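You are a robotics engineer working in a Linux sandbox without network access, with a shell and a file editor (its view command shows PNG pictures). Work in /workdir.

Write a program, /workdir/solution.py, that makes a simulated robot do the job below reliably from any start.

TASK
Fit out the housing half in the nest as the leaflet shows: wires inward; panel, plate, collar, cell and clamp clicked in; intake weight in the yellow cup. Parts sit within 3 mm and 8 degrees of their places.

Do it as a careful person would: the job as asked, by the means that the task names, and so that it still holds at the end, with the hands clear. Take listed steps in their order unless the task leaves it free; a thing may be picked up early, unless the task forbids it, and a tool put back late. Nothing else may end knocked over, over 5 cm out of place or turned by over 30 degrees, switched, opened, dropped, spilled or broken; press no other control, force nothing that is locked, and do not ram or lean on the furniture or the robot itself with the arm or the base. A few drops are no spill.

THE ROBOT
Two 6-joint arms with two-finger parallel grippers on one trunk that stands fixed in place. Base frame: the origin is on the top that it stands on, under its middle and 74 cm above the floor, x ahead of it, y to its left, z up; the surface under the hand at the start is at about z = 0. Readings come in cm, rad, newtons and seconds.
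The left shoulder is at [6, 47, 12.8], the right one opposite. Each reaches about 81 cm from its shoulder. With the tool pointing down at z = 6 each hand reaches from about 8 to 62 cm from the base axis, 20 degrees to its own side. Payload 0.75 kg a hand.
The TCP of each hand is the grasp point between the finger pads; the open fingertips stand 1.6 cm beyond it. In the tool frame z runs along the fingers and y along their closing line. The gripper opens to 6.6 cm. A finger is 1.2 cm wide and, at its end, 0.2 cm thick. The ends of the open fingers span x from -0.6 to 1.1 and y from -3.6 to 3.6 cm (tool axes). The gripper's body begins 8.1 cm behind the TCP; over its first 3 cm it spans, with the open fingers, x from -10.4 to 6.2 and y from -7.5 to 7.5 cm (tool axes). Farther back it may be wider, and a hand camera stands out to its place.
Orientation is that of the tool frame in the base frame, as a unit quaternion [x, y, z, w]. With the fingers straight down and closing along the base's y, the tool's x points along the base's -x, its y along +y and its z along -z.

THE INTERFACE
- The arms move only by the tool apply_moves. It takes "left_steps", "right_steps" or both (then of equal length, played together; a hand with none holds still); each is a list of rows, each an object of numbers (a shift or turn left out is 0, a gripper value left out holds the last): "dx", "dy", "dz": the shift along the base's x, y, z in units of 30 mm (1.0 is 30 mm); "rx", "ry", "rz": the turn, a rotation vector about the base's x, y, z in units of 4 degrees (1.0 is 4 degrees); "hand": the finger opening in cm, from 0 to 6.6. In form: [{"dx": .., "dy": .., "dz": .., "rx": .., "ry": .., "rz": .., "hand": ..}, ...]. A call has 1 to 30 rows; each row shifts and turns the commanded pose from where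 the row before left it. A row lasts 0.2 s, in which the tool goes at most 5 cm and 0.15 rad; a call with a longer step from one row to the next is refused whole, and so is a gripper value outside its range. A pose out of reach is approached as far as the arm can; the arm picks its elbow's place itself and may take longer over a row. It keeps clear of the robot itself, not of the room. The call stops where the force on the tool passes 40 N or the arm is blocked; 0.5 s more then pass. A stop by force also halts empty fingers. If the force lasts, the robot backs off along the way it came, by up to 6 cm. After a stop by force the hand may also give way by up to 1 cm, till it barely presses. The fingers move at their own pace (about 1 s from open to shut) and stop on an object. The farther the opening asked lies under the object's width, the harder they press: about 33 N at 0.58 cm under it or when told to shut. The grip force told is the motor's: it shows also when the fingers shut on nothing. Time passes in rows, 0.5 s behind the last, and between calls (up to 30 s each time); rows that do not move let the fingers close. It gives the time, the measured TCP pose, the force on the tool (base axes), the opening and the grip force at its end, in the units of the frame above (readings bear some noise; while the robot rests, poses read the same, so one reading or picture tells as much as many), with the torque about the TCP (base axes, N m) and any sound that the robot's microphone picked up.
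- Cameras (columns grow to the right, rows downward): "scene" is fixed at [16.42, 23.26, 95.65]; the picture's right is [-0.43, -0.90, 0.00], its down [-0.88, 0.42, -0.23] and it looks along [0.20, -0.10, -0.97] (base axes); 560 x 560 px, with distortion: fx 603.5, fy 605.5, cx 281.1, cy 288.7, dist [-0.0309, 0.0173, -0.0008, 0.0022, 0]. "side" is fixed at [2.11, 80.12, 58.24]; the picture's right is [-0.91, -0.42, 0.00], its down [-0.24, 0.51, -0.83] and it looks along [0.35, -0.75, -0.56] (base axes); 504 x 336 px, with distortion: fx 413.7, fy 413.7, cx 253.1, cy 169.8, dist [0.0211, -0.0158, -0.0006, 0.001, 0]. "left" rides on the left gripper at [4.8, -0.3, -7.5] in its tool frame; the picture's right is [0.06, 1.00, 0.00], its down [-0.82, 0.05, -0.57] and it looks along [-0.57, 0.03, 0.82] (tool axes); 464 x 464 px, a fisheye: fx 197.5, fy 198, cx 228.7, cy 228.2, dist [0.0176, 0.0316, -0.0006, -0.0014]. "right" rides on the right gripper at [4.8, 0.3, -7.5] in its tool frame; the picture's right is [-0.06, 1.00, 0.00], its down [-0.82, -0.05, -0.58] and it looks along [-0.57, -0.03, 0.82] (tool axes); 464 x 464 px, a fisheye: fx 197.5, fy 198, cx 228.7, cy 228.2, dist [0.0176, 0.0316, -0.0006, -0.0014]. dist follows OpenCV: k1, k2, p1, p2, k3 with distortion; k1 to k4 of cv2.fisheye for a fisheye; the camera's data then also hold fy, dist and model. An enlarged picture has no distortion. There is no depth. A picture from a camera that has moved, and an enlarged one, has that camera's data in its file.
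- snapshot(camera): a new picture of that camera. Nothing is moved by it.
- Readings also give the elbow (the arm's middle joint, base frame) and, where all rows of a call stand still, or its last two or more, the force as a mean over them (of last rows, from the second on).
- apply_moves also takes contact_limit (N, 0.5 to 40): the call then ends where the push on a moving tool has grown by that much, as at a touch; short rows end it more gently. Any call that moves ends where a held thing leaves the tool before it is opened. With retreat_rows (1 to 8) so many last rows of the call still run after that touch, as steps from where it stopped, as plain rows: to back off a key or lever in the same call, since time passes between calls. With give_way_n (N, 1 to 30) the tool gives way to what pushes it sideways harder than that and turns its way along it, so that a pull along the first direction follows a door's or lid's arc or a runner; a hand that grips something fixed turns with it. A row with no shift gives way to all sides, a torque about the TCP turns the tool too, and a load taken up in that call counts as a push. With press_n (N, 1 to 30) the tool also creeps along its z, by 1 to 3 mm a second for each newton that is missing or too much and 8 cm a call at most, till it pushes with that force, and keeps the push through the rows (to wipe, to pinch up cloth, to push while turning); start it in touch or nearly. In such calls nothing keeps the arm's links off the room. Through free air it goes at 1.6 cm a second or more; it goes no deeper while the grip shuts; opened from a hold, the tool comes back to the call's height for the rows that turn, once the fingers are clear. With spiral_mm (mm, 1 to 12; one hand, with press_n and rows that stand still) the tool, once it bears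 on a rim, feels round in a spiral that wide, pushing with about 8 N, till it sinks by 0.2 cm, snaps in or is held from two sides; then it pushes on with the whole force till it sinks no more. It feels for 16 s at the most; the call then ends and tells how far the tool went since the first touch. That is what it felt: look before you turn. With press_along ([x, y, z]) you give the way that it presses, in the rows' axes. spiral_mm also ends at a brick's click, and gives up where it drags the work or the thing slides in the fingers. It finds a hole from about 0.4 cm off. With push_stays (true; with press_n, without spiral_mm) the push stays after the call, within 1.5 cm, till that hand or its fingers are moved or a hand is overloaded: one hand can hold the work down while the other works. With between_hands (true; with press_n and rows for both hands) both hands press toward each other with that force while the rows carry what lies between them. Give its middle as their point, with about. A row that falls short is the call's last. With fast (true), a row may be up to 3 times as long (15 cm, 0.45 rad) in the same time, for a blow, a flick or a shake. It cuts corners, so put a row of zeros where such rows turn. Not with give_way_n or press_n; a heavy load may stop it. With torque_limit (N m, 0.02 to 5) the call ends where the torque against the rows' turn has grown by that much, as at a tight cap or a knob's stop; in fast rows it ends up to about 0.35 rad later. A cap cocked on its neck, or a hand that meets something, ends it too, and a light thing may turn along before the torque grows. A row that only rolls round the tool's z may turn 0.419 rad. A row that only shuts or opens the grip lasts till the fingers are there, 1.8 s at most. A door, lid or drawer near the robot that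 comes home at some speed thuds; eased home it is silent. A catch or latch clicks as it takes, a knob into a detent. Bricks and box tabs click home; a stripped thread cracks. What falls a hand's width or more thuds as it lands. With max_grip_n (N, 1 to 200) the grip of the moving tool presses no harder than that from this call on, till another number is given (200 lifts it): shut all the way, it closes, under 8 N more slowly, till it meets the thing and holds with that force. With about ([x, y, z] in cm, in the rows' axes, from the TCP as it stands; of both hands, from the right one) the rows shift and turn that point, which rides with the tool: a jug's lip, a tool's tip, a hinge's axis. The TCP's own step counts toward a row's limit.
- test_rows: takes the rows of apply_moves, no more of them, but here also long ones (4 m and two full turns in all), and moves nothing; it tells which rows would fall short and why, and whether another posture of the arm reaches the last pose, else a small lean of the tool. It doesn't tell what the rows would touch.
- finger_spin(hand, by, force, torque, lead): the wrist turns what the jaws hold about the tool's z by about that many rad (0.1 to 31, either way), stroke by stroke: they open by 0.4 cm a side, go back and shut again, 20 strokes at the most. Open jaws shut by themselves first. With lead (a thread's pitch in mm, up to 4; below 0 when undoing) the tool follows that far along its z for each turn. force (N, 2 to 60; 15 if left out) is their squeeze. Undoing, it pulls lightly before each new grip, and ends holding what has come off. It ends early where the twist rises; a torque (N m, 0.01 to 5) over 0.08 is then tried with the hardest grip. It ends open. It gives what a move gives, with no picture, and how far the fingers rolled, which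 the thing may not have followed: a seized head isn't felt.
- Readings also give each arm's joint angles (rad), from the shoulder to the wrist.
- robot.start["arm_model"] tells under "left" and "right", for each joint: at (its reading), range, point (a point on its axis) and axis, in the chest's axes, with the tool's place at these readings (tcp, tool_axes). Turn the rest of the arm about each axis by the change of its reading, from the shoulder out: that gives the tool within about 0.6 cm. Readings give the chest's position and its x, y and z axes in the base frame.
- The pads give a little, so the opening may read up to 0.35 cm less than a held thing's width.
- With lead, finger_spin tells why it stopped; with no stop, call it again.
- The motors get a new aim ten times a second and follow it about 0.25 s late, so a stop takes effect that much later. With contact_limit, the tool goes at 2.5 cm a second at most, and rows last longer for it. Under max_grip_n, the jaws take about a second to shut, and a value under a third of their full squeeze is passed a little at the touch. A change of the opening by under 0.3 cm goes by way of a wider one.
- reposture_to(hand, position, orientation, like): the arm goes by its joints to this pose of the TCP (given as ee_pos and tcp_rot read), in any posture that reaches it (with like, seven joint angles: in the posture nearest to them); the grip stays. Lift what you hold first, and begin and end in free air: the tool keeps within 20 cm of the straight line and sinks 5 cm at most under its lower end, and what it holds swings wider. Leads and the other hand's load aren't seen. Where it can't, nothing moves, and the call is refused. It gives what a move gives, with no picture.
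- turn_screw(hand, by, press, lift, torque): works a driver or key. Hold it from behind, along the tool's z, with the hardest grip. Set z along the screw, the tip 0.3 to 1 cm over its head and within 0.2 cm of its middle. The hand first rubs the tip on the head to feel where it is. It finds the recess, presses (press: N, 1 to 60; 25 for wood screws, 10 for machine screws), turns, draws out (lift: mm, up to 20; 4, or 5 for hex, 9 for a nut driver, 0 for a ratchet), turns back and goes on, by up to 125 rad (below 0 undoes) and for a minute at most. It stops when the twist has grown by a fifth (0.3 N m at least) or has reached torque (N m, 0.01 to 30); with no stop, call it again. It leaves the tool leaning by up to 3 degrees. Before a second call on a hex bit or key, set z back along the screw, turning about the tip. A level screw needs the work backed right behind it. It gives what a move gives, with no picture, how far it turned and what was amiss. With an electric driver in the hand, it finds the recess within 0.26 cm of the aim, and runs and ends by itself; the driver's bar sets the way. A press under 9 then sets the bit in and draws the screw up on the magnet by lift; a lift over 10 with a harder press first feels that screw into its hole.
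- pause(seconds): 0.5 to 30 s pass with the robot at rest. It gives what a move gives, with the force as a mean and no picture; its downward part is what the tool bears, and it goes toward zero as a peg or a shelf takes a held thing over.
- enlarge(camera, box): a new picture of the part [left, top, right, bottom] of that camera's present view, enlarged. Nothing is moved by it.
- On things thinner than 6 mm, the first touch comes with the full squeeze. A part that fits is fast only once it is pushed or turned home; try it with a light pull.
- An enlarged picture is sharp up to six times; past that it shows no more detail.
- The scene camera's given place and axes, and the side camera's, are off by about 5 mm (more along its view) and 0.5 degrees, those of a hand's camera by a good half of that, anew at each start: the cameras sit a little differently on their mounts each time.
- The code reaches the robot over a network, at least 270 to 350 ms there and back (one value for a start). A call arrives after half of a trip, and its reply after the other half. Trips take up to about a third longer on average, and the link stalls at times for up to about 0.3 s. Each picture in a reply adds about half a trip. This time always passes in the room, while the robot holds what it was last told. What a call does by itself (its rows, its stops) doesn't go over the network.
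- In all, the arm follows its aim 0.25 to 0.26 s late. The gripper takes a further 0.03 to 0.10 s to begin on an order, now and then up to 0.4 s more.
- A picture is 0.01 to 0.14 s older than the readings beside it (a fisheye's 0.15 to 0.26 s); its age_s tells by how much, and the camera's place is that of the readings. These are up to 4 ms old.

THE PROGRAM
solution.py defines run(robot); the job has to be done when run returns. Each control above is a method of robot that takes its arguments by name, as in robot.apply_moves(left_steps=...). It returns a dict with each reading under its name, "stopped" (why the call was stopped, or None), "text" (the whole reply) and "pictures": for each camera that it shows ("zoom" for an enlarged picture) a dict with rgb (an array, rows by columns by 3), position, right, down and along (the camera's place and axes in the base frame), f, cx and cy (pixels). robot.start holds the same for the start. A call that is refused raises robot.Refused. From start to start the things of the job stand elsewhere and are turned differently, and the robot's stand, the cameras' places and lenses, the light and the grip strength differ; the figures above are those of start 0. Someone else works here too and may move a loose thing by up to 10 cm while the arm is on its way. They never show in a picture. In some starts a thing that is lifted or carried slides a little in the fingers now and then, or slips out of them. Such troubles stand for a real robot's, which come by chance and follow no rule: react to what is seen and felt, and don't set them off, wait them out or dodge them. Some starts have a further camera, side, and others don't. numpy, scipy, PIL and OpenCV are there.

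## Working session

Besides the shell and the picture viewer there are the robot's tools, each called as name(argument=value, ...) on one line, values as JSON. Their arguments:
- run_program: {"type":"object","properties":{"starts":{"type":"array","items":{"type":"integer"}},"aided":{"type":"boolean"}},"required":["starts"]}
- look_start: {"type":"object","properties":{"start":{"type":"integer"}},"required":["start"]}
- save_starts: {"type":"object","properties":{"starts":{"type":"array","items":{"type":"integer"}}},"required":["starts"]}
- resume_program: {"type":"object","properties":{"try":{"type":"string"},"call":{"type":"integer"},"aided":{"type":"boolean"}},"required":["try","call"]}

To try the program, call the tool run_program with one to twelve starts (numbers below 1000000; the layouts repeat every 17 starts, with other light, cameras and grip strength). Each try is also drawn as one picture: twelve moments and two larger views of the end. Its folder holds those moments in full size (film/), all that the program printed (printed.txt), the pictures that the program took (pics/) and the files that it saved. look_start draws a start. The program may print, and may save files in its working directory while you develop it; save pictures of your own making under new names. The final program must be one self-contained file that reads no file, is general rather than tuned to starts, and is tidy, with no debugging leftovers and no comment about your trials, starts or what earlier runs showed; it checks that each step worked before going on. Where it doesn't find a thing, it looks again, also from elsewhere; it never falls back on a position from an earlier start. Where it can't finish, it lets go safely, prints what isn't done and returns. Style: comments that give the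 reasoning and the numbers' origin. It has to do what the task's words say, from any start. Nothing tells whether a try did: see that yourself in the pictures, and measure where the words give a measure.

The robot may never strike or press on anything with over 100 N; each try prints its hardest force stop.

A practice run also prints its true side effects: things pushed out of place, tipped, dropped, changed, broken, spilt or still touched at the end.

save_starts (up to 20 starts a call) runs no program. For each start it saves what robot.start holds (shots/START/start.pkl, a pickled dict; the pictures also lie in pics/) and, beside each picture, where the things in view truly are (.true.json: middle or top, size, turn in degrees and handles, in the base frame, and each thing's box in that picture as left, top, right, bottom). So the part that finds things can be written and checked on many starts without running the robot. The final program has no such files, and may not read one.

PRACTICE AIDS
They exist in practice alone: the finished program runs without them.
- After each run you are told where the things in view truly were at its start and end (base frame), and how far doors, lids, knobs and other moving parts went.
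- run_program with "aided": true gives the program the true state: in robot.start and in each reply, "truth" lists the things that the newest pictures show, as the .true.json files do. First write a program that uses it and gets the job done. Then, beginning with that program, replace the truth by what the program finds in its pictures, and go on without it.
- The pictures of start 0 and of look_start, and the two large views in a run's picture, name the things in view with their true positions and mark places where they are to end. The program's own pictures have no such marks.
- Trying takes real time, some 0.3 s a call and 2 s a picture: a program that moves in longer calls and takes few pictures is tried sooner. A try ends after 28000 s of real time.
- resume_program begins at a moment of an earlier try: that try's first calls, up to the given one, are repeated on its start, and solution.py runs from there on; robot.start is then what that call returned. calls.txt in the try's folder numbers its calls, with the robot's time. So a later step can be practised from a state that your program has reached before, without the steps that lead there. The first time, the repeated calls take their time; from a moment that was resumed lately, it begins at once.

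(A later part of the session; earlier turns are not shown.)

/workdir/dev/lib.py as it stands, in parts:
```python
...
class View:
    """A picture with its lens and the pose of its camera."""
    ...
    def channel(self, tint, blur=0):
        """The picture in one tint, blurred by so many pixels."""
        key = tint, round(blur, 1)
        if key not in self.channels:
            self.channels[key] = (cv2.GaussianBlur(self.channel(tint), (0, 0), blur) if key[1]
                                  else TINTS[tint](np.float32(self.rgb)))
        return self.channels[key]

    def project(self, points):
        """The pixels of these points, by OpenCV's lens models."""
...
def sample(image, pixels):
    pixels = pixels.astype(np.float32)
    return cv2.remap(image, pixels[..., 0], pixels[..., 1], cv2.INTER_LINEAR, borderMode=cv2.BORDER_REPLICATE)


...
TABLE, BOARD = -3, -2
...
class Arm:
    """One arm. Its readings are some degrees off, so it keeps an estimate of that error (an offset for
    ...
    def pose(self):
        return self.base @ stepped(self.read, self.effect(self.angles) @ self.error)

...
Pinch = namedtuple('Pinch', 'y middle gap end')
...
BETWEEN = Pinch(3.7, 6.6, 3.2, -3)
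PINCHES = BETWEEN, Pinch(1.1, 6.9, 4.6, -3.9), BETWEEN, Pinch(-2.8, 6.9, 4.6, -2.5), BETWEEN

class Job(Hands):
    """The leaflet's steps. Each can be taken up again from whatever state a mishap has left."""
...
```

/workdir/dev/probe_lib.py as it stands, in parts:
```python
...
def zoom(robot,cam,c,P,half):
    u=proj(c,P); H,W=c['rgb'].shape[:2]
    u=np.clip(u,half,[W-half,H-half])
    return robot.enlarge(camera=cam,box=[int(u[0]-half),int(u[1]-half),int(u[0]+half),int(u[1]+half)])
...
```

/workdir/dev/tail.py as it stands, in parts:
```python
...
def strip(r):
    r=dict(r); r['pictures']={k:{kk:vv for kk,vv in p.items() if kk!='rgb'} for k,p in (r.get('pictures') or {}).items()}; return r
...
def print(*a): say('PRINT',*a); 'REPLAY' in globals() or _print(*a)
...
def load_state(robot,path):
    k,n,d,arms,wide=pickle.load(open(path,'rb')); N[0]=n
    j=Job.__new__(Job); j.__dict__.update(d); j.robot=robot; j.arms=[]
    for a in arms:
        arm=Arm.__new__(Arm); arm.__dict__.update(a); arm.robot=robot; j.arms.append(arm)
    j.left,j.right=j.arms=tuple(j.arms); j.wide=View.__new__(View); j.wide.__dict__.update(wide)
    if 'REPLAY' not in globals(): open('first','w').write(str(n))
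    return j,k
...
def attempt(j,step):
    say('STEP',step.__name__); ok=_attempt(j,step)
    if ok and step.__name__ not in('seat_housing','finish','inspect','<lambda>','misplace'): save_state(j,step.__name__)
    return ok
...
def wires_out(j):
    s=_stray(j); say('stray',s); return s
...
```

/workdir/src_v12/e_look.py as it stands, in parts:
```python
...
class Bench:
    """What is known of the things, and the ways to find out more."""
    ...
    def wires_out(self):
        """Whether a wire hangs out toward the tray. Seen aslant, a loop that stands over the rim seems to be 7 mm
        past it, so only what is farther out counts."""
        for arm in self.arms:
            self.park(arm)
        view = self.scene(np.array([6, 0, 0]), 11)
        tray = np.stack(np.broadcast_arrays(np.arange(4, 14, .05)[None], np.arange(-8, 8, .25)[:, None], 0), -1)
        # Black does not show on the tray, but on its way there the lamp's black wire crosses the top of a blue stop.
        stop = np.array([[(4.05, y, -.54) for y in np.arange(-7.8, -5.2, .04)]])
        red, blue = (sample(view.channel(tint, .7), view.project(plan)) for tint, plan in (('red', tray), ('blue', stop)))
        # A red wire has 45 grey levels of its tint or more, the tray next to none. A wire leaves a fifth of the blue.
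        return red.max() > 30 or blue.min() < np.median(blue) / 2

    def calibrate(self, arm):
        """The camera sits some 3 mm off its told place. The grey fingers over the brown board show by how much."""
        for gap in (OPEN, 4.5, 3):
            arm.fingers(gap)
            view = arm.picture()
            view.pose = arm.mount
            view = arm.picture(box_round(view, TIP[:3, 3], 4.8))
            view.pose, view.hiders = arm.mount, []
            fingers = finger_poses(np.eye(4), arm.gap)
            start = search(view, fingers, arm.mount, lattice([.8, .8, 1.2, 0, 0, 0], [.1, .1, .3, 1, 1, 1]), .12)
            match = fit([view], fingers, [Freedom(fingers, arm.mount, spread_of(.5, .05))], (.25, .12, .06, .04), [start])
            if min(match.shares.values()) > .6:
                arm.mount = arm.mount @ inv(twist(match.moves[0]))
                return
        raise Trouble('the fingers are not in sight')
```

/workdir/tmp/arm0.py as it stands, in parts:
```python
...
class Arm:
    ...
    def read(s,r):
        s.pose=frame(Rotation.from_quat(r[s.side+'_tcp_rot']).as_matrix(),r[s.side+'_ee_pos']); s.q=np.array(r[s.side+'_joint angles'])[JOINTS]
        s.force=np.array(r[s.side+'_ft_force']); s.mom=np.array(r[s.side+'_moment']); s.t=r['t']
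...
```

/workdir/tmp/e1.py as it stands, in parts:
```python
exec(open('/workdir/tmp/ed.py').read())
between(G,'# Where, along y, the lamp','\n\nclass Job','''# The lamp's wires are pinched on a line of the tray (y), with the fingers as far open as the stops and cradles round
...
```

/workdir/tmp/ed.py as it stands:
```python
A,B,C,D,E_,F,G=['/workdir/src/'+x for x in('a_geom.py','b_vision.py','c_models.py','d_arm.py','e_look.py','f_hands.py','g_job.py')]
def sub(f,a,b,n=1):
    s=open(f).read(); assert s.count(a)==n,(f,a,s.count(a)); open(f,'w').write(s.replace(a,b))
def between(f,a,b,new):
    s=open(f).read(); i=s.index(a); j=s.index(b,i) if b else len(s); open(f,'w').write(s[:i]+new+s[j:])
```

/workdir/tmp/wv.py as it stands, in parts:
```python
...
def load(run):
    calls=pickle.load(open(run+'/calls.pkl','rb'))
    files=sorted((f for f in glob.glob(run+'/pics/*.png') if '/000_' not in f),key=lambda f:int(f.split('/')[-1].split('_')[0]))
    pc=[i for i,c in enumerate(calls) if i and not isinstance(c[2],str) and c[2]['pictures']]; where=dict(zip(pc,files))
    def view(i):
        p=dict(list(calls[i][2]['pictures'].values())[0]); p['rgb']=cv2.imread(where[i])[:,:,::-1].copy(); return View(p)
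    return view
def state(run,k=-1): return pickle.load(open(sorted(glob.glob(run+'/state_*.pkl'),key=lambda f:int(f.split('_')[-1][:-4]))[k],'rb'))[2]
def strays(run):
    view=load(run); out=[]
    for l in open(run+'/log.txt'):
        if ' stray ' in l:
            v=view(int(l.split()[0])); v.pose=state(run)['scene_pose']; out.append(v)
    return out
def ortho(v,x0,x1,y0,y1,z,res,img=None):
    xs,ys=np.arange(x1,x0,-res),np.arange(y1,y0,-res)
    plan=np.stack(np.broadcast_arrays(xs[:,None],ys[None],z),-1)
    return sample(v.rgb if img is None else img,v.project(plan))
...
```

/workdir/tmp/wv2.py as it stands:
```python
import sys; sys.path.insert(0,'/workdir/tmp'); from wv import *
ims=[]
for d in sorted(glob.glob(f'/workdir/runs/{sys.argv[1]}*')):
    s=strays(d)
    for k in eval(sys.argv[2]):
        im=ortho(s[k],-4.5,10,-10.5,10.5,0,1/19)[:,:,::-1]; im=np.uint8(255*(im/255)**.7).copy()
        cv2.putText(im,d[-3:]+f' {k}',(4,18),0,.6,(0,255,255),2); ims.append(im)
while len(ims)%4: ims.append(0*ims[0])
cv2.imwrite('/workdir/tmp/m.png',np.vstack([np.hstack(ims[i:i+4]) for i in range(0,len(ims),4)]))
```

```bash
cd /workdir && cat tmp/wv.py tmp/stop.py; python3 tmp/wv2.py 061 '[-1]'
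```

```text
import sys,glob,pickle,re; sys.path.insert(0,'/workdir/dev')
from lib import *
np.set_printoptions(precision=2,suppress=True,linewidth=200)
def load(run):
    calls=pickle.load(open(run+'/calls.pkl','rb'))
    files=sorted((f for f in glob.glob(run+'/pics/*.png') if '/000_' not in f),key=lambda f:int(f.split('/')[-1].split('_')[0]))
    pc=[i for i,c in enumerate(calls) if i and not isinstance(c[2],str) and c[2]['pictures']]; where=dict(zip(pc,files))
    def view(i):
        p=dict(list(calls[i][2]['pictures'].values())[0]); p['rgb']=cv2.imread(where[i])[:,:,::-1].copy(); return View(p)
    return view
def state(run,k=-1): return pickle.load(open(sorted(glob.glob(run+'/state_*.pkl'),key=lambda f:int(f.split('_')[-1][:-4]))[k],'rb'))[2]
def strays(run):
    view=load(run); out=[]
    for l in open(run+'/log.txt'):
        if ' stray ' in l:
            v=view(int(l.split()[0])); v.pose=state(run)['scene_pose']; out.append(v)
    return out
def ortho(v,x0,x1,y0,y1,z,res,img=None):
    xs,ys=np.arange(x1,x0,-res),np.arange(y1,y0,-res)
    plan=np.stack(np.broadcast_arrays(xs[:,None],ys[None],z),-1)
    return sample(v.rgb if img is None else img,v.project(plan))
if __name__=='__main__':
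    ims=[]
    for d in sorted(glob.glob(f'/workdir/runs/{sys.argv[1]}*')):
        s=strays(d)
        if s:
            im=ortho(s[int(sys.argv[2])],2,10,-9,9,-1.2,1/30)[:,:,::-1]; im=np.uint8(255*(im/255)**.6); im=np.uint8(np.clip((im-60.)*1.7,0,255)).copy()
            cv2.putText(im,d[-3:]+str(s[0].pose[:2,3].round()),(4,18),0,.6,(0,255,255),2); ims.append(im)
    while len(ims)%3: ims.append(0*ims[0])
    cv2.imwrite('/workdir/tmp/m.png',np.vstack([np.hstack(ims[i:i+3]) for i in range(0,len(ims),3)]))
import sys; sys.path.insert(0,'/workdir/tmp'); from wv import *
for d in sorted(glob.glob(f'/workdir/runs/{sys.argv[1]}*')):
    out=[]
    for v in strays(d)[:3]:
        r=[]
        for x in (3.85,4.05):
            ys=np.arange(-7.8,-5.19,.04)
            b=sample(v.channel('blue',.7),v.project(np.array([[[x,y,-.54] for y in ys]])))[0]
            r.append(b.min()/np.median(b))
        out.append(f'{np.median(b):3.0f} {r[0]:5.2f} {r[1]:5.2f}')
    print(d[-3:],' | '.join(out))
```

View /workdir/tmp/m.png

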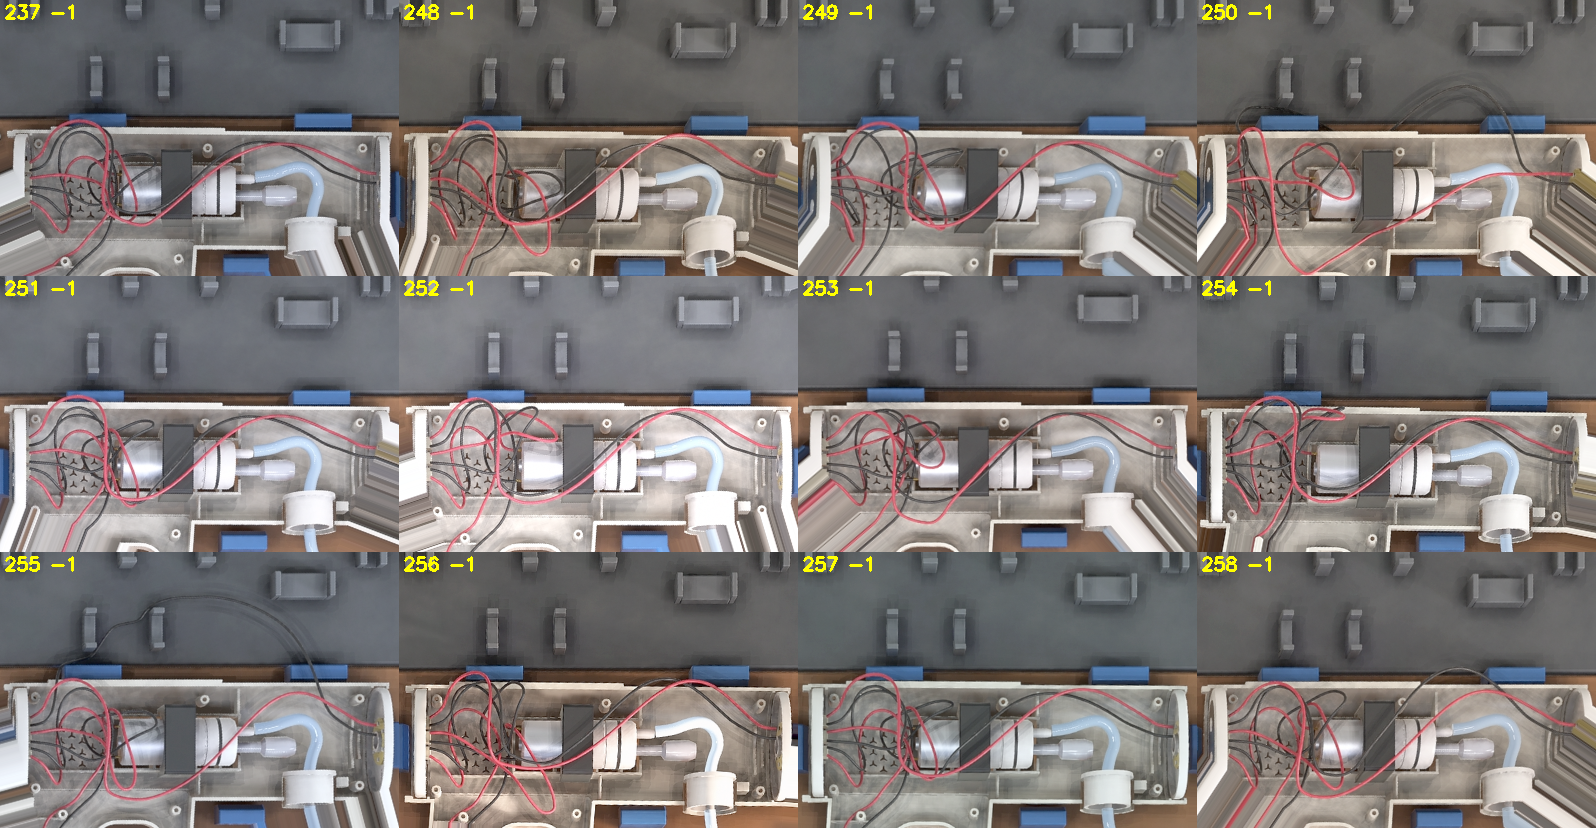

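```bash
cd /workdir && cat > tmp/stop.py <<'E'
import sys; sys.path.insert(0,'/workdir/tmp'); from wv import *
for d in sorted(glob.glob(f'/workdir/runs/06[123]*')):
    out=[]
    for v in strays(d):
        r=[]
        for line in ([(4.05,y,-.54) for y in np.arange(-7.8,-5.2,.04)],[(3.85,y,-.54) for y in np.arange(-7.8,-5.2,.04)],[(3.75,y,-.54) for y in np.arange(-7.8,-5.2,.04)]):
            b=sample(v.channel('blue',.7),v.project(np.array([line])))[0]
            r.append(b.min()/np.median(b))
        out.append(' '.join(f'{x:5.2f}' for x in r))
    print(d[-12:],' | '.join(out))
E
python3 tmp/stop.py
```

```text
061_start237 -0.97 -1.03 -1.06 |  0.97  0.99  0.99 |  0.97  0.99  0.99
061_start248 -2.02 -1.84 -1.88 |  0.93  0.94  0.95 |  0.94  0.93  0.95
061_start249 -1.16 -0.90 -0.94 |  0.98  0.99  0.99 |  0.97  0.99  0.99
061_start250 -1.79 -1.70 -1.67 |  0.09  0.12  0.09 |  0.09  0.11  0.10 |  0.07  0.10  0.11 |  0.06  0.09  0.08 |  0.08  0.09  0.08 |  0.07  0.09  0.10 |  0.07  0.08  0.08
061_start251 -0.93 -0.79 -0.84 |  0.98  0.99  0.99 |  0.98  0.99  0.98
061_start252 -0.96 -0.98 -1.00 |  0.98  0.99  0.99 |  0.97  0.99  0.99
061_start253 -1.04 -1.07 -1.21 |  0.99  0.99  0.97 |  0.99  0.98  0.98
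061_start254 -1.41 -1.29 -1.33 |  0.96  0.96  0.96 |  0.96  0.96  0.97
061_start255 -0.99 -0.95 -1.01 |  0.25  0.21  0.25 |  0.21  0.22  0.24 |  0.24  0.24  0.25 |  0.25  0.22  0.25 |  0.24  0.23  0.24 |  0.25  0.23  0.25 |  0.24  0.22  0.25
061_start256 -1.50 -1.61 -1.79 |  0.85  0.81  0.77 |  0.84  0.78  0.76
061_start257 -1.04 -0.98 -0.96 |  0.98  0.98  0.99 |  0.99  0.98  0.98
061_start258 -1.38 -1.44 -1.42 |  0.88  0.90  0.91 |  0.88  0.90  0.91Traceback (most recent call last):
  File "/workdir/tmp/stop.py", line 4, in <module>
    for v in strays(d):
             ~~~~~~^^^
  File "/workdir/tmp/wv.py", line 16, in strays
    v=view(int(l.split()[0])); v.pose=state(run)['scene_pose']; out.append(v)
  File "/workdir/tmp/wv.py", line 9, in view
    p=dict(list(calls[i][2]['pictures'].values())[0]); p['rgb']=cv2.imread(where[i])[:,:,::-1].copy(); return View(p)
                ~~~~~^^^
IndexError: list index out of range
```

```bash
cd /workdir && cat > tmp/stop.py <<'E'
import sys,json; sys.path.insert(0,'/workdir/tmp'); from wv import *
for d in sorted(glob.glob(f'/workdir/runs/06[23]*')):
    calls=pickle.load(open(d+'/calls.pkl','rb')); off=int(open(d+'/first').read())
    zs=sorted(glob.glob(d+'/pics/*zoom.png')); zc=[i for i,c in enumerate(calls) if c[0]=='enlarge']
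    where=dict(zip(zc,zs[-len(zc):]))
    for l in open(d+'/log.txt'):
        if ' stray ' in l:
            i=int(l.split()[0])-off
            p=dict(list(calls[i][2]['pictures'].values())[0]); p['rgb']=cv2.imread(where[i])[:,:,::-1].copy(); v=View(p); v.pose=state(d)['scene_pose']
            r=[]
            for x in (4.05,3.85,3.8,3.75):
                b=sample(v.channel('blue',.7),v.project(np.array([[(x,y,-.54) for y in np.arange(-7.8,-5.2,.04)]])))[0]
                r.append(b.min()/np.median(b))
            print(d[-12:],l.strip(),np.array(r))
E
python3 tmp/stop.py
```

```text
062_start255 206 stray True [-0.94 -0.9  -0.88 -0.94]
062_start255 221 stray False [0.98 0.98 0.98 0.98]
062_start255 225 stray False [0.99 0.98 0.98 0.98]
063_start250 421 stray True [-1.7  -1.63 -1.55 -1.6 ]
063_start250 435 stray True [0.08 0.12 0.09 0.1 ]
063_start250 447 stray True [0.09 0.12 0.09 0.09]
063_start250 462 stray True [0.06 0.12 0.08 0.09]
063_start250 476 stray False [ 0.85 -0.01 -0.    0.02]
063_start250 480 stray False [ 0.85 -0.01 -0.01  0.02]
063_start250 502 stray True [-0.02  0.03  0.05  0.03]
063_start250 503 stray True [-0.02  0.02  0.05  0.02]
063_start250 520 stray False [0.88 0.89 0.88 0.81]
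```

```bash
cd /workdir && cat > tmp/stop2.py <<'E'
import sys,json; sys.path.insert(0,'/workdir/tmp'); from wv import *
def strays2(d):
    calls=pickle.load(open(d+'/calls.pkl','rb')); off=int(open(d+'/first').read())
    zs=sorted(glob.glob(d+'/pics/*zoom.png')); zc=[i for i,c in enumerate(calls) if c[0]=='enlarge']
    where=dict(zip(zc,zs[-len(zc):])); out=[]
    for l in open(d+'/log.txt'):
        if ' stray ' in l:
            i=int(l.split()[0])-off
            p=dict(list(calls[i][2]['pictures'].values())[0]); p['rgb']=cv2.imread(where[i])[:,:,::-1].copy(); v=View(p); v.pose=state(d)['scene_pose']; out.append(v)
    return out
V=[('063 %d'%k,v) for k,v in enumerate(strays2(glob.glob('/workdir/runs/063*')[0])) if k in(1,4,6,8)]
for d in sorted(glob.glob('/workdir/runs/061*')): V.append((d[-3:],strays(d)[-1]))
pickle.dump([(n,v.rgb,v.pose,v.__dict__) for n,v in V],open('/workdir/tmp/wviews.pkl','wb'))
ims=[]
for n,v in V:
    im=ortho(v,2,8,-9,9,-.54,1/45)[:,:,::-1]; im=np.uint8(255*(im/255)**.6).copy(); cv2.putText(im,n+str(v.pose[:3,3].round()),(4,18),0,.6,(0,255,255),2); ims.append(im)
cv2.imwrite('/workdir/tmp/m.png',np.vstack([np.hstack(ims[i:i+2]) for i in range(0,len(ims),2)]))
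E
python3 tmp/stop2.py
```

```text
(no output)
```

View /workdir/tmp/m.png

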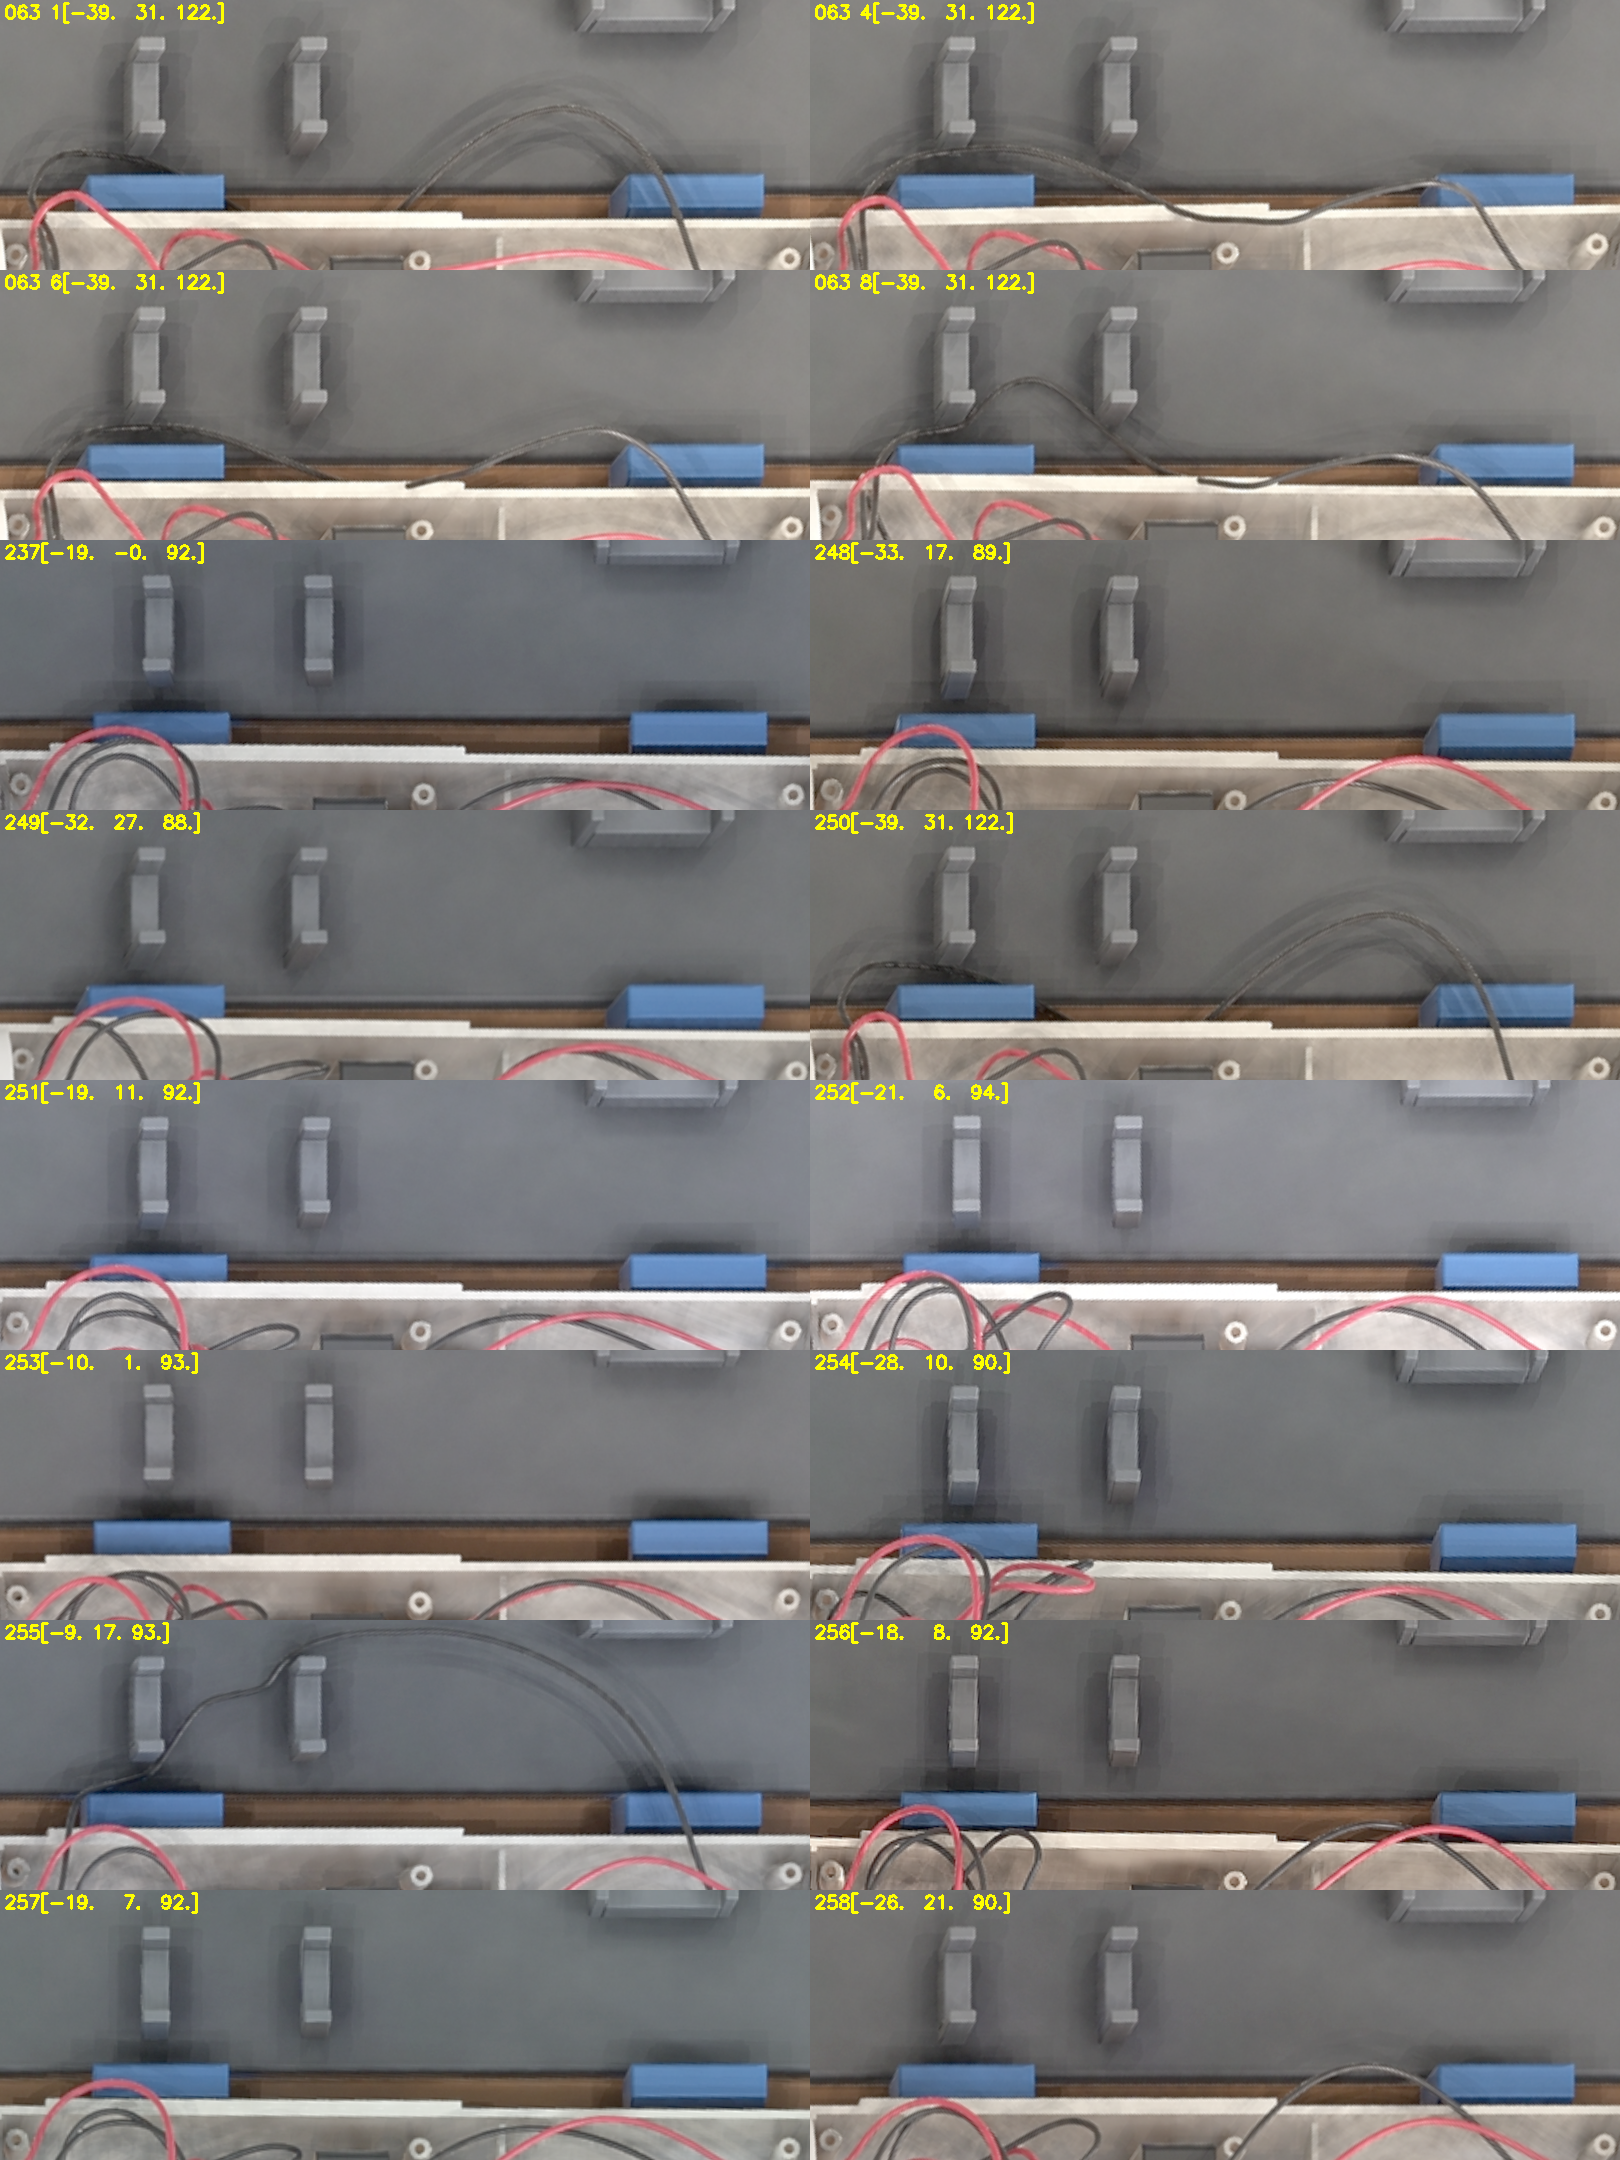

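```bash
cd /workdir && cat tmp/lane.py; cat > tmp/lane2.py <<'E'
import sys,json; sys.path.insert(0,'/workdir/tmp'); from wv import *
exec(open('/workdir/tmp/stop2.py').read().split("V=[")[0])
from scipy import ndimage as ni
def score(v):
    lane=np.stack(np.broadcast_arrays(np.arange(4.6,9,.025)[None],np.arange(2.7,4.6,.05)[:,None],-1.2),-1)
    g=sample(v.channel('dark',.7),v.project(lane))
    r=(g-ni.grey_opening(g,(1,11)))
    m=r.max(1)
    return np.median(m), -np.median(g)
for d in sorted(glob.glob('/workdir/runs/06[123]*')):
    S=strays(d) if '061' in d else strays2(d)
    print(d[-12:],' | '.join('%4.1f %3.0f'%score(v) for v in S))
E
python3 tmp/lane2.py
```

```text
import sys; sys.path.insert(0,'/workdir/dev')
from lib import *
np.set_printoptions(precision=2,suppress=True,linewidth=200)
things={n:PLACES[n] for n in PLACES}; things['nest']=np.eye(4)
H=relief(things)
def low(x,y,gap,asides=(-.3,.3)):
    tool=hand(x,y,0,90,20)
    return -min(room(H,shift(y=a)@tool,w) for w in np.linspace(0,gap,7) for a in asides)
for gap in (2.6,3.2):
  print('gap',gap)
  xs=np.arange(5.2,8.1,.3); print('      ',xs)
  for y in np.arange(2.75,5.1,.25): print(f'{y:5.2f}',np.array([low(x,y,gap) for x in xs]))
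import time; t=time.time(); [low(6,3,3.2) for _ in range(100)]; print((time.time()-t)/100)
061_start237  7.9  48 |  4.5  54 |  4.5  54
061_start248 16.7  47 |  2.6  55 |  2.8  55
061_start249  6.5  53 |  2.4  58 |  2.7  58
061_start250  5.6  57 |  3.0  58 |  2.8  58 |  2.6  58 |  2.7  58 |  2.4  58 |  2.7  58 |  2.4  58
061_start251 12.1  61 |  6.6  70 |  6.3  70
061_start252 13.8  81 |  5.0  90 |  5.0  90
061_start253  9.3  59 |  4.8  67 |  4.3  67
061_start254  8.7  52 |  3.1  59 |  2.9  59
061_start255 11.6  51 |  9.2  56 | 10.3  56 | 11.1  56 | 10.9  56 | 11.2  56 | 11.3  56 | 11.4  56
061_start256  8.7  46 |  3.2  53 |  3.1  53
061_start257 24.2  50 |  2.7  58 |  2.6  58
061_start258 11.8  50 |  2.8  58 |  2.8  58
062_start255 14.0  63 |  3.4  72 |  3.0  71
063_start250  6.5  70 |  2.9  71 |  2.9  72 |  3.0  72 |  7.9  71 |  7.8  71 |  4.3  71 |  4.3  71 | 10.2  70
```

```bash
cd /workdir && cat > tmp/lane2.py <<'E'
import sys,json; sys.path.insert(0,'/workdir/tmp'); from wv import *
exec(open('/workdir/tmp/stop2.py').read().split("V=[")[0])
from scipy import ndimage as ni
def score(v,x0,w):
    lane=np.stack(np.broadcast_arrays(np.arange(x0,9,.025)[None],np.arange(2.6,3.7,.05)[:,None],BOARD),-1)
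    g=sample(v.channel('dark',.7),v.project(lane))
    r=np.minimum(g[:,w:-w]-g[:,:-2*w],g[:,w:-w]-g[:,2*w:])
    m=r.max(1)
    return np.median(m)/-np.median(g)*100
print(BOARD)
D=[(d,strays(d) if '061' in d else strays2(d)) for d in sorted(glob.glob('/workdir/runs/06[123]*'))]
for x0,w in ((4.6,6),(4.7,6),(4.6,8)):
  print(x0,w)
  for d,S in D:
    print(d[-12:],' | '.join('%4.1f'%score(v,x0,w) for v in S))
E
python3 tmp/lane2.py
```

```text
-2
4.6 6
061_start237 14.7 |  2.0 |  2.0
061_start248 27.6 |  1.6 |  1.4
061_start249  9.2 |  1.6 |  1.7
061_start250 14.3 |  1.9 |  1.9 |  2.0 |  1.9 |  1.7 |  2.0 |  2.1
061_start251 18.0 |  1.6 |  1.4
061_start252 12.2 |  1.7 |  1.4
061_start253 15.9 |  1.5 |  1.4
061_start254 15.0 |  2.0 |  1.6
061_start255 20.5 | 12.3 | 16.0 | 17.7 | 18.6 | 18.6 | 17.9 | 18.7
061_start256 16.1 |  1.9 |  1.9
061_start257 12.4 |  1.8 |  1.7
061_start258 16.6 |  1.8 |  1.9
062_start255 19.1 |  1.6 |  1.3
063_start250 13.3 |  1.8 |  1.6 |  1.5 | 11.0 | 11.2 |  2.3 |  1.9 | 15.0
4.7 6
061_start237 14.7 |  2.0 |  2.0
061_start248 27.5 |  1.6 |  1.4
061_start249  9.2 |  1.6 |  1.7
061_start250  6.6 |  1.9 |  1.8 |  2.0 |  1.9 |  1.7 |  2.0 |  2.1
061_start251 18.0 |  1.6 |  1.4
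061_start252 11.5 |  1.6 |  1.4
061_start253 15.8 |  1.5 |  1.4
061_start254 15.0 |  2.0 |  1.6
061_start255 20.5 | 12.3 | 16.0 | 17.7 | 18.5 | 18.5 | 17.8 | 18.6
061_start256 16.2 |  1.9 |  1.9
061_start257 12.4 |  1.8 |  1.7
061_start258 16.4 |  1.8 |  1.9
062_start255 19.2 |  1.6 |  1.3
063_start250  6.9 |  1.8 |  1.6 |  1.5 | 11.0 | 11.1 |  2.2 |  1.9 | 14.9
4.6 8
061_start237 25.6 |  2.2 |  2.2
061_start248 30.1 |  1.8 |  1.3
061_start249 10.3 |  2.2 |  2.1
061_start250 27.8 |  2.0 |  2.1 |  2.2 |  2.3 |  2.2 |  2.1 |  2.6
061_start251 19.8 |  2.1 |  1.9
061_start252 21.4 |  2.0 |  1.8
061_start253 19.2 |  1.7 |  1.5
061_start254 14.7 |  2.0 |  1.9
061_start255 22.0 | 14.7 | 19.1 | 20.9 | 21.0 | 21.4 | 21.2 | 21.6
061_start256 19.9 |  2.2 |  2.3
061_start257 17.7 |  2.0 |  1.7
061_start258 16.5 |  2.2 |  2.2
062_start255 21.0 |  1.5 |  1.5
063_start250 26.7 |  2.0 |  2.1 |  1.8 | 10.0 | 10.4 |  2.8 |  2.4 | 19.6
```

```bash
cd /workdir && cat tmp/ed.py | head -20; cat tmp/main.py; grep -n "stray\|STEP tuck\|STEP insp" runs/061_start255/log.txt; ls runs/061_start255/state*; sed -n '/def fingers/,/^    def [a-eg-z]/p' src/d_arm.py; sed -n '/def press/,/^    def [a-oq-z]/p' src/d_arm.py
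```

```text
A,B,C,D,E_,F,G=['/workdir/src/'+x for x in('a_geom.py','b_vision.py','c_models.py','d_arm.py','e_look.py','f_hands.py','g_job.py')]
def sub(f,a,b,n=1):
    s=open(f).read(); assert s.count(a)==n,(f,a,s.count(a)); open(f,'w').write(s.replace(a,b))
def between(f,a,b,new):
    s=open(f).read(); i=s.index(a); j=s.index(b,i) if b else len(s); open(f,'w').write(s[:i]+new+s[j:])
def main(robot):
    j,k=load_state(robot,'/workdir/runs/061_start255/state_203.pkl' if robot.start['t']<800 else '/workdir/runs/061_start250/state_418.pkl'); j.pinches=list(PINCHES)
    j.undone=['wires']; Job.begin=lambda j:None
    print(work(j)); attempt(j,Job.finish)
197:203 STEP tuck_wires
198:206 stray True
204:219 stray True
210:233 stray True
216:248 stray True
222:259 STEP inspect
224:265 stray True
226:265 STEP tuck_wires
227:265 STEP inspect
229:269 stray True
231:269 STEP tuck_wires
232:269 STEP inspect
234:273 stray True
236:273 STEP tuck_wires
237:273 STEP inspect
239:277 stray True
runs/061_start255/state_126.pkl
runs/061_start255/state_153.pkl
runs/061_start255/state_179.pkl
runs/061_start255/state_19.pkl
runs/061_start255/state_203.pkl
runs/061_start255/state_259.pkl
runs/061_start255/state_265.pkl
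runs/061_start255/state_269.pkl
runs/061_start255/state_273.pkl
runs/061_start255/state_56.pkl
runs/061_start255/state_92.pkl
runs/061_start255/state_99.pkl
    def fingers(self, gap):
        drive({self: [self.aim] * 2}, gap)

    def picture(self, box=None):
    def press(self, goal, newtons, rows=10):
        """Push straight down toward a pose with about this force, and ease off. The soft arm would skid outward
        under it, so the command leads by as much as the joints will give; a wobble keeps them from sticking."""
        aim, jacobian = self.aim_for(goal)
        pushed = stepped(aim, jacobian @ (jacobian[2] * -newtons / 100 / STIFFNESS))
        step, wobble = step_between(self.aim, pushed), .6 * play(jacobian)
        aims = [stepped(self.aim, step * (row + 1) / rows + wobble * (-1) ** (row // 2)) for row in range(rows)]
        drive({self: aims + [pushed, pushed, stepped(aim, step_between(aim, pushed) / 2), aim]})

    def fingers(self, gap):
```

```bash
cd /workdir && cat dev/tail.py
```

```text
# ---- dev harness: records replies, logs fits
import pickle, copy, time, sys, os
np.set_printoptions(precision=2,suppress=True,linewidth=200)
def show(T): return np.r_[T[:3,3],Rotation.from_matrix(T[:3,:3]).as_euler('xyz',degrees=True)].round(2)
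LOG=[]; FITS=[]; N=[0]; BUDGET=[620]
def say(*a):
    LOG.append(f'{N[0]:3d} '+' '.join(str(x) for x in a))
def strip(r):
    r=dict(r); r['pictures']={k:{kk:vv for kk,vv in p.items() if kk!='rgb'} for k,p in (r.get('pictures') or {}).items()}; return r
class Rec:
    def __init__(s,robot): s.r=robot; s.start=robot.start; s.Refused=robot.Refused; s.calls=[('start',{},strip(robot.start))]
    def __getattr__(s,name):
        def call(**kw):
            N[0]+=1
            if N[0]==BUDGET[0]: raise RuntimeError('budget')
            try: r=getattr(s.r,name)(**kw)
            except s.Refused as e: say('REFUSED',e); s.calls.append((name,kw,str(e))); raise
            s.calls.append((name,kw,strip(r)))
            if name not in('snapshot','enlarge'):
                extra=[l for l in r['text'].split('\n') if l.strip() and not l.startswith(('t:','left_','right_','chest','left joints allow','right joints allow'))]
                if extra or r['stopped']: say('TEXT',r['stopped'],' | '.join(extra)[:300])
            return r
        return call
_fit=fit
def fit(views,poses,freedoms,reaches,moves=None):
    m=_fit(views,poses,freedoms,reaches,moves)
    FITS.append((N[0],','.join(list(f.names)[0] for f in freedoms),[copy.copy(v) for v in views],dict(m.poses)) if 'REPLAY' in globals() else 0)
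    back=inv(m.poses['nest']) if len(poses)>1 and 'nest' in poses else np.eye(4); out=[]
    for f,v in zip(freedoms,m.moves):
        n='nest' if 'nest' in f.names else list(f.names)[0]
        out.append(f"{n} {m.shares[n]:.2f}/{m.counts[n]} "+str(np.r_[v[:3],np.degrees(v[3:])].round(2) if n in('nest','finger') else show(back@m.poses[n])))
    say('fit',len(FITS)-1,f'v{len(views)}',' | '.join(out))
    return m
_settle=settle
def settle(goals,*a,**k):
    n=N[0]; _settle(goals,*a,**k); say('settle',N[0]-n,*[step_between(g,s.pose)[:3] for s,g in goals.items()])
_fingers=Arm.fingers
def fingers(s,gap,*a,**k):
    _fingers(s,gap,*a,**k); say('fingers',s.side,round(gap,2),'->',s.gap,'tip',show(s.pose@TIP@DOWN))
Arm.fingers=fingers
_run=run
_print=print
def print(*a): say('PRINT',*a); 'REPLAY' in globals() or _print(*a)
def run(robot):
    rec=Rec(robot) if 'REPLAY' not in globals() else robot
    try: main(rec)
    except Exception:
        import traceback; say(traceback.format_exc()); _print(traceback.format_exc()[-300:])
    finally:
        if 'REPLAY' not in globals():
            pickle.dump(rec.calls,open('calls.pkl','wb')); open('log.txt','w').write('\n'.join(LOG)+'\n')

def peek(j,*points,r=5):
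    for p in points: j.scene(np.array(p,float),r)

_press=Arm.press
def press(s,goal,newtons,*a,**k):
    r=_press(s,goal,newtons,*a,**k); say('press',newtons,s.snapped,'off',step_between(goal,s.pose)[:3]); return r
Arm.press=press
def watch(j,P=None,r=7):
    if P is None:
        j.right.move(hand(-2,-32,22,yaw=85,lean=-20),hand(1,-16,11,yaw=85,lean=-42),speed=15,wobble=1); j.rv=j.right.picture(); j.rv.pose=j.right.pose@j.right.mount; return
    j.right.picture(box_round(j.rv,np.array(P,float),r))

JOBS=[]
_init=Job.__init__
def init(s,r): _init(s,r); JOBS.append(s)
Job.__init__=init

def save_state(j,k):
    if 'REPLAY' in globals(): return
    def clean(d): return {a:b for a,b in d.items() if a not in('pinches','robot','left','right','arms','wide','rv','near')}
    wide=copy.copy(j.wide); wide.channels={}; wide.hiders=[]
    pickle.dump((k,N[0],clean(j.__dict__),[clean(a.__dict__) for a in j.arms],wide.__dict__),open(f'state_{N[0]}.pkl','wb'))
def load_state(robot,path):
    k,n,d,arms,wide=pickle.load(open(path,'rb')); N[0]=n
    j=Job.__new__(Job); j.__dict__.update(d); j.robot=robot; j.arms=[]
    for a in arms:
        arm=Arm.__new__(Arm); arm.__dict__.update(a); arm.robot=robot; j.arms.append(arm)
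    j.left,j.right=j.arms=tuple(j.arms); j.wide=View.__new__(View); j.wide.__dict__.update(wide)
    if 'REPLAY' not in globals(): open('first','w').write(str(n))
    return j,k
_attempt=attempt
def attempt(j,step):
    say('STEP',step.__name__); ok=_attempt(j,step)
    if ok and step.__name__ not in('seat_housing','finish','inspect','<lambda>','misplace'): save_state(j,step.__name__)
    return ok
_inspect=Job.inspect
def inspect(j):
    _inspect(j); print('faults',j.undone)
Job.inspect=inspect
def whole(robot,tries=None,upto=None):
    global ORDER
    if upto: ORDER=ORDER[:ORDER.index(upto)+1]; Job.inspect=lambda j:None
    global ATTEMPTS; ATTEMPTS=tries or ATTEMPTS
    try: _run(robot)
    finally:
        j=JOBS[-1]; j.scene(); peek(j,(-2,-9,0),(0,5,0),r=8)
def rest(j,names):
    try:
        for n in names:
            if not all(attempt(j,s) for s in STEPS[n]): break
        else: j.inspect()
    finally:
        attempt(j,Job.finish); j.scene(); peek(j,(-2,-9,0),(0,5,0),r=8)

# induced slips: DROPS[name] = list of path lengths (cm) into a carry
DROPS={}; CARRY=[0]
_carry=Hands.carry
def carry(j,arms,*a):
    CARRY[0]=all(x.goal is None for x in arms)
    try: _carry(j,arms,*a)
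    finally: CARRY[0]=0
Hands.carry=carry
_drive=drive
def drive(routes,gap=None,**o):
    for arm,aims in routes.items():
        if CARRY[0] and DROPS.get(arm.held):
            run=np.cumsum([np.linalg.norm((b-a)[:3,3]) for a,b in zip([arm.aim]+aims,aims)])
            k=np.searchsorted(run,DROPS[arm.held][0])
            if k<len(aims)-18*(len(aims)>20):
                DROPS[arm.held].pop(0); name=arm.held
                _drive({a:r[:k+1] for a,r in routes.items()},gap,**o); at=arm.pose@arm.in_hand
                _drive({arm:[arm.aim]*2},arm.gap+.5); r=arm.robot.pause(seconds=.5)
                t=[t for t in r.get('truth') or [] if name in t['name'].split()[-2:]]
                print('DROP',name,'from',show(at)[:3].round(1),*[f"to {(np.array(x['centre'])-[35.5,10,3]).round(1)} {x['yaw']+90:.0f} t{x['tilt']}" for x in t[:1]])
                raise Trouble('induced')
            DROPS[arm.held][0]-=run[-1]
    _drive(routes,gap,**o)
_plan=Hands.plan
def plan(j,name,goals,gap):
    say('plan',name,show(j.poses[name])); pickle.dump((name,j.poses,j.inside,goals),open(f'plan_{N[0]}.pkl','wb')) if 'REPLAY' not in globals() else 0
    arm,hold,goal=_plan(j,name,goals,gap); a,b=j.poses[name]@hold.grip,goal@hold.grip
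    say('plan',arm.side,hold.width,'tip',(hold.grip@TIP)[:3,3].round(1),'slant',round(slant(a)),round(slant(b)),'goal',show(goal).round(0)); return arm,hold,goal
Hands.plan=plan
def rng_of(robot): return np.random.default_rng(int(abs(robot.start['left_ee_pos'][0])*100+abs(robot.start['pictures']['scene']['position'][0])*1000))
_stray=Bench.wires_out
def wires_out(j):
    s=_stray(j); say('stray',s); return s
Bench.wires_out=wires_out
```

```bash
cd /workdir && cat > tmp/e2.py <<'E'
exec(open('/workdir/tmp/ed.py').read())
between(E_,"        tray = np.stack(np.broadcast_arrays(np.arange(4, 14","    def calibrate",'''
        def patch(tint, xs, ys, z):
            plan = np.stack(np.broadcast_arrays(np.arange(*xs, .025)[None], np.arange(*ys, .04)[:, None], z), -1)
            return sample(view.channel(tint, .7), view.project(plan))

        # A red wire has 45 grey levels of its tint or more, the tray next to none.
        red = patch('red', (4, 14), (-8, 8), 0)
        # On its way out the lamp's black wire crosses the top of a blue stop, and leaves a fifth of the blue there.
        blue = patch('blue', (4, 4.06), (-7.8, -5.2), -.54)
        # On the tray it is a streak a tenth darker than what lies 1.5 mm to either side; the grain makes a fiftieth.
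        light = -patch('dark', (4.6, 9), (2.6, 3.7), BOARD)
        streak = (np.minimum(light[:, :-12], light[:, 12:]) - light[:, 6:-6]).max(1)
        return red.max() > 30 or blue.min() < np.median(blue) / 2 or np.median(streak) > np.median(light) / 16

''')
sub(G,"Pinch(1.1, 6.9, 4.6, -3.9)","Pinch(.7, 6.9, 4.6, -3.9)")
E
python3 tmp/e2.py && sed -n '/def wires_out/,/^    def cal/p' src/e_look.py && cat > tmp/main.py <<'E'
def main(robot):
    j,k=load_state(robot,'/workdir/runs/061_start255/state_265.pkl'); N[0]=219; open('first','w').write('219')
    j.pinches=[BETWEEN,PINCHES[1],BETWEEN]
    f=Arm.fingers; first=[1]
    def soft(s,gap):
        if gap==0 and first: first.pop(); gap=.03
        f(s,gap)
    Arm.fingers=soft
    attempt(j,Job.tuck_wires); j.wires_out()
E
python3 build.py dev/tail.py tmp/main.py && cat > tmp/wchk.py <<'E'
import sys,json; sys.path.insert(0,'/workdir/tmp'); from wv import *
exec(open('/workdir/tmp/stop2.py').read().split("V=[")[0])
class J: 
    arms=[]
    def __init__(s,v): s.scene=lambda *a:v
for d in sorted(glob.glob('/workdir/runs/06[123]*')):
    print(d[-12:],[int(Bench.wires_out(J(v))) for v in (strays(d) if '061' in d else strays2(d))])
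E
python3 tmp/wchk.py
```

```text
    def wires_out(self):
        """Whether a wire hangs out toward the tray. Seen aslant, a loop that stands over the rim seems to be 7 mm
        past it, so only what is farther out counts."""
        for arm in self.arms:
            self.park(arm)
        view = self.scene(np.array([6, 0, 0]), 11)

        def patch(tint, xs, ys, z):
            plan = np.stack(np.broadcast_arrays(np.arange(*xs, .025)[None], np.arange(*ys, .04)[:, None], z), -1)
            return sample(view.channel(tint, .7), view.project(plan))

        # A red wire has 45 grey levels of its tint or more, the tray next to none.
        red = patch('red', (4, 14), (-8, 8), 0)
        # On its way out the lamp's black wire crosses the top of a blue stop, and leaves a fifth of the blue there.
        blue = patch('blue', (4, 4.06), (-7.8, -5.2), -.54)
        # On the tray it is a streak a tenth darker than what lies 1.5 mm to either side; the grain makes a fiftieth.
        light = -patch('dark', (4.6, 9), (2.6, 3.7), BOARD)
        streak = (np.minimum(light[:, :-12], light[:, 12:]) - light[:, 6:-6]).max(1)
        return red.max() > 30 or blue.min() < np.median(blue) / 2 or np.median(streak) > np.median(light) / 16

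    def calibrate(self, arm):
061_start237 [1, 0, 0]
061_start248 [1, 0, 0]
061_start249 [1, 0, 0]
061_start250 [1, 1, 1, 1, 1, 1, 1, 1]
061_start251 [1, 0, 0]
061_start252 [1, 0, 0]
061_start253 [1, 0, 0]
061_start254 [1, 0, 0]
061_start255 [1, 1, 1, 1, 1, 1, 1, 1]
061_start256 [1, 0, 0]
061_start257 [1, 0, 0]
061_start258 [1, 0, 0]
062_start255 [1, 0, 0]
063_start250 [1, 1, 1, 1, 1, 1, 1, 1, 1]
```

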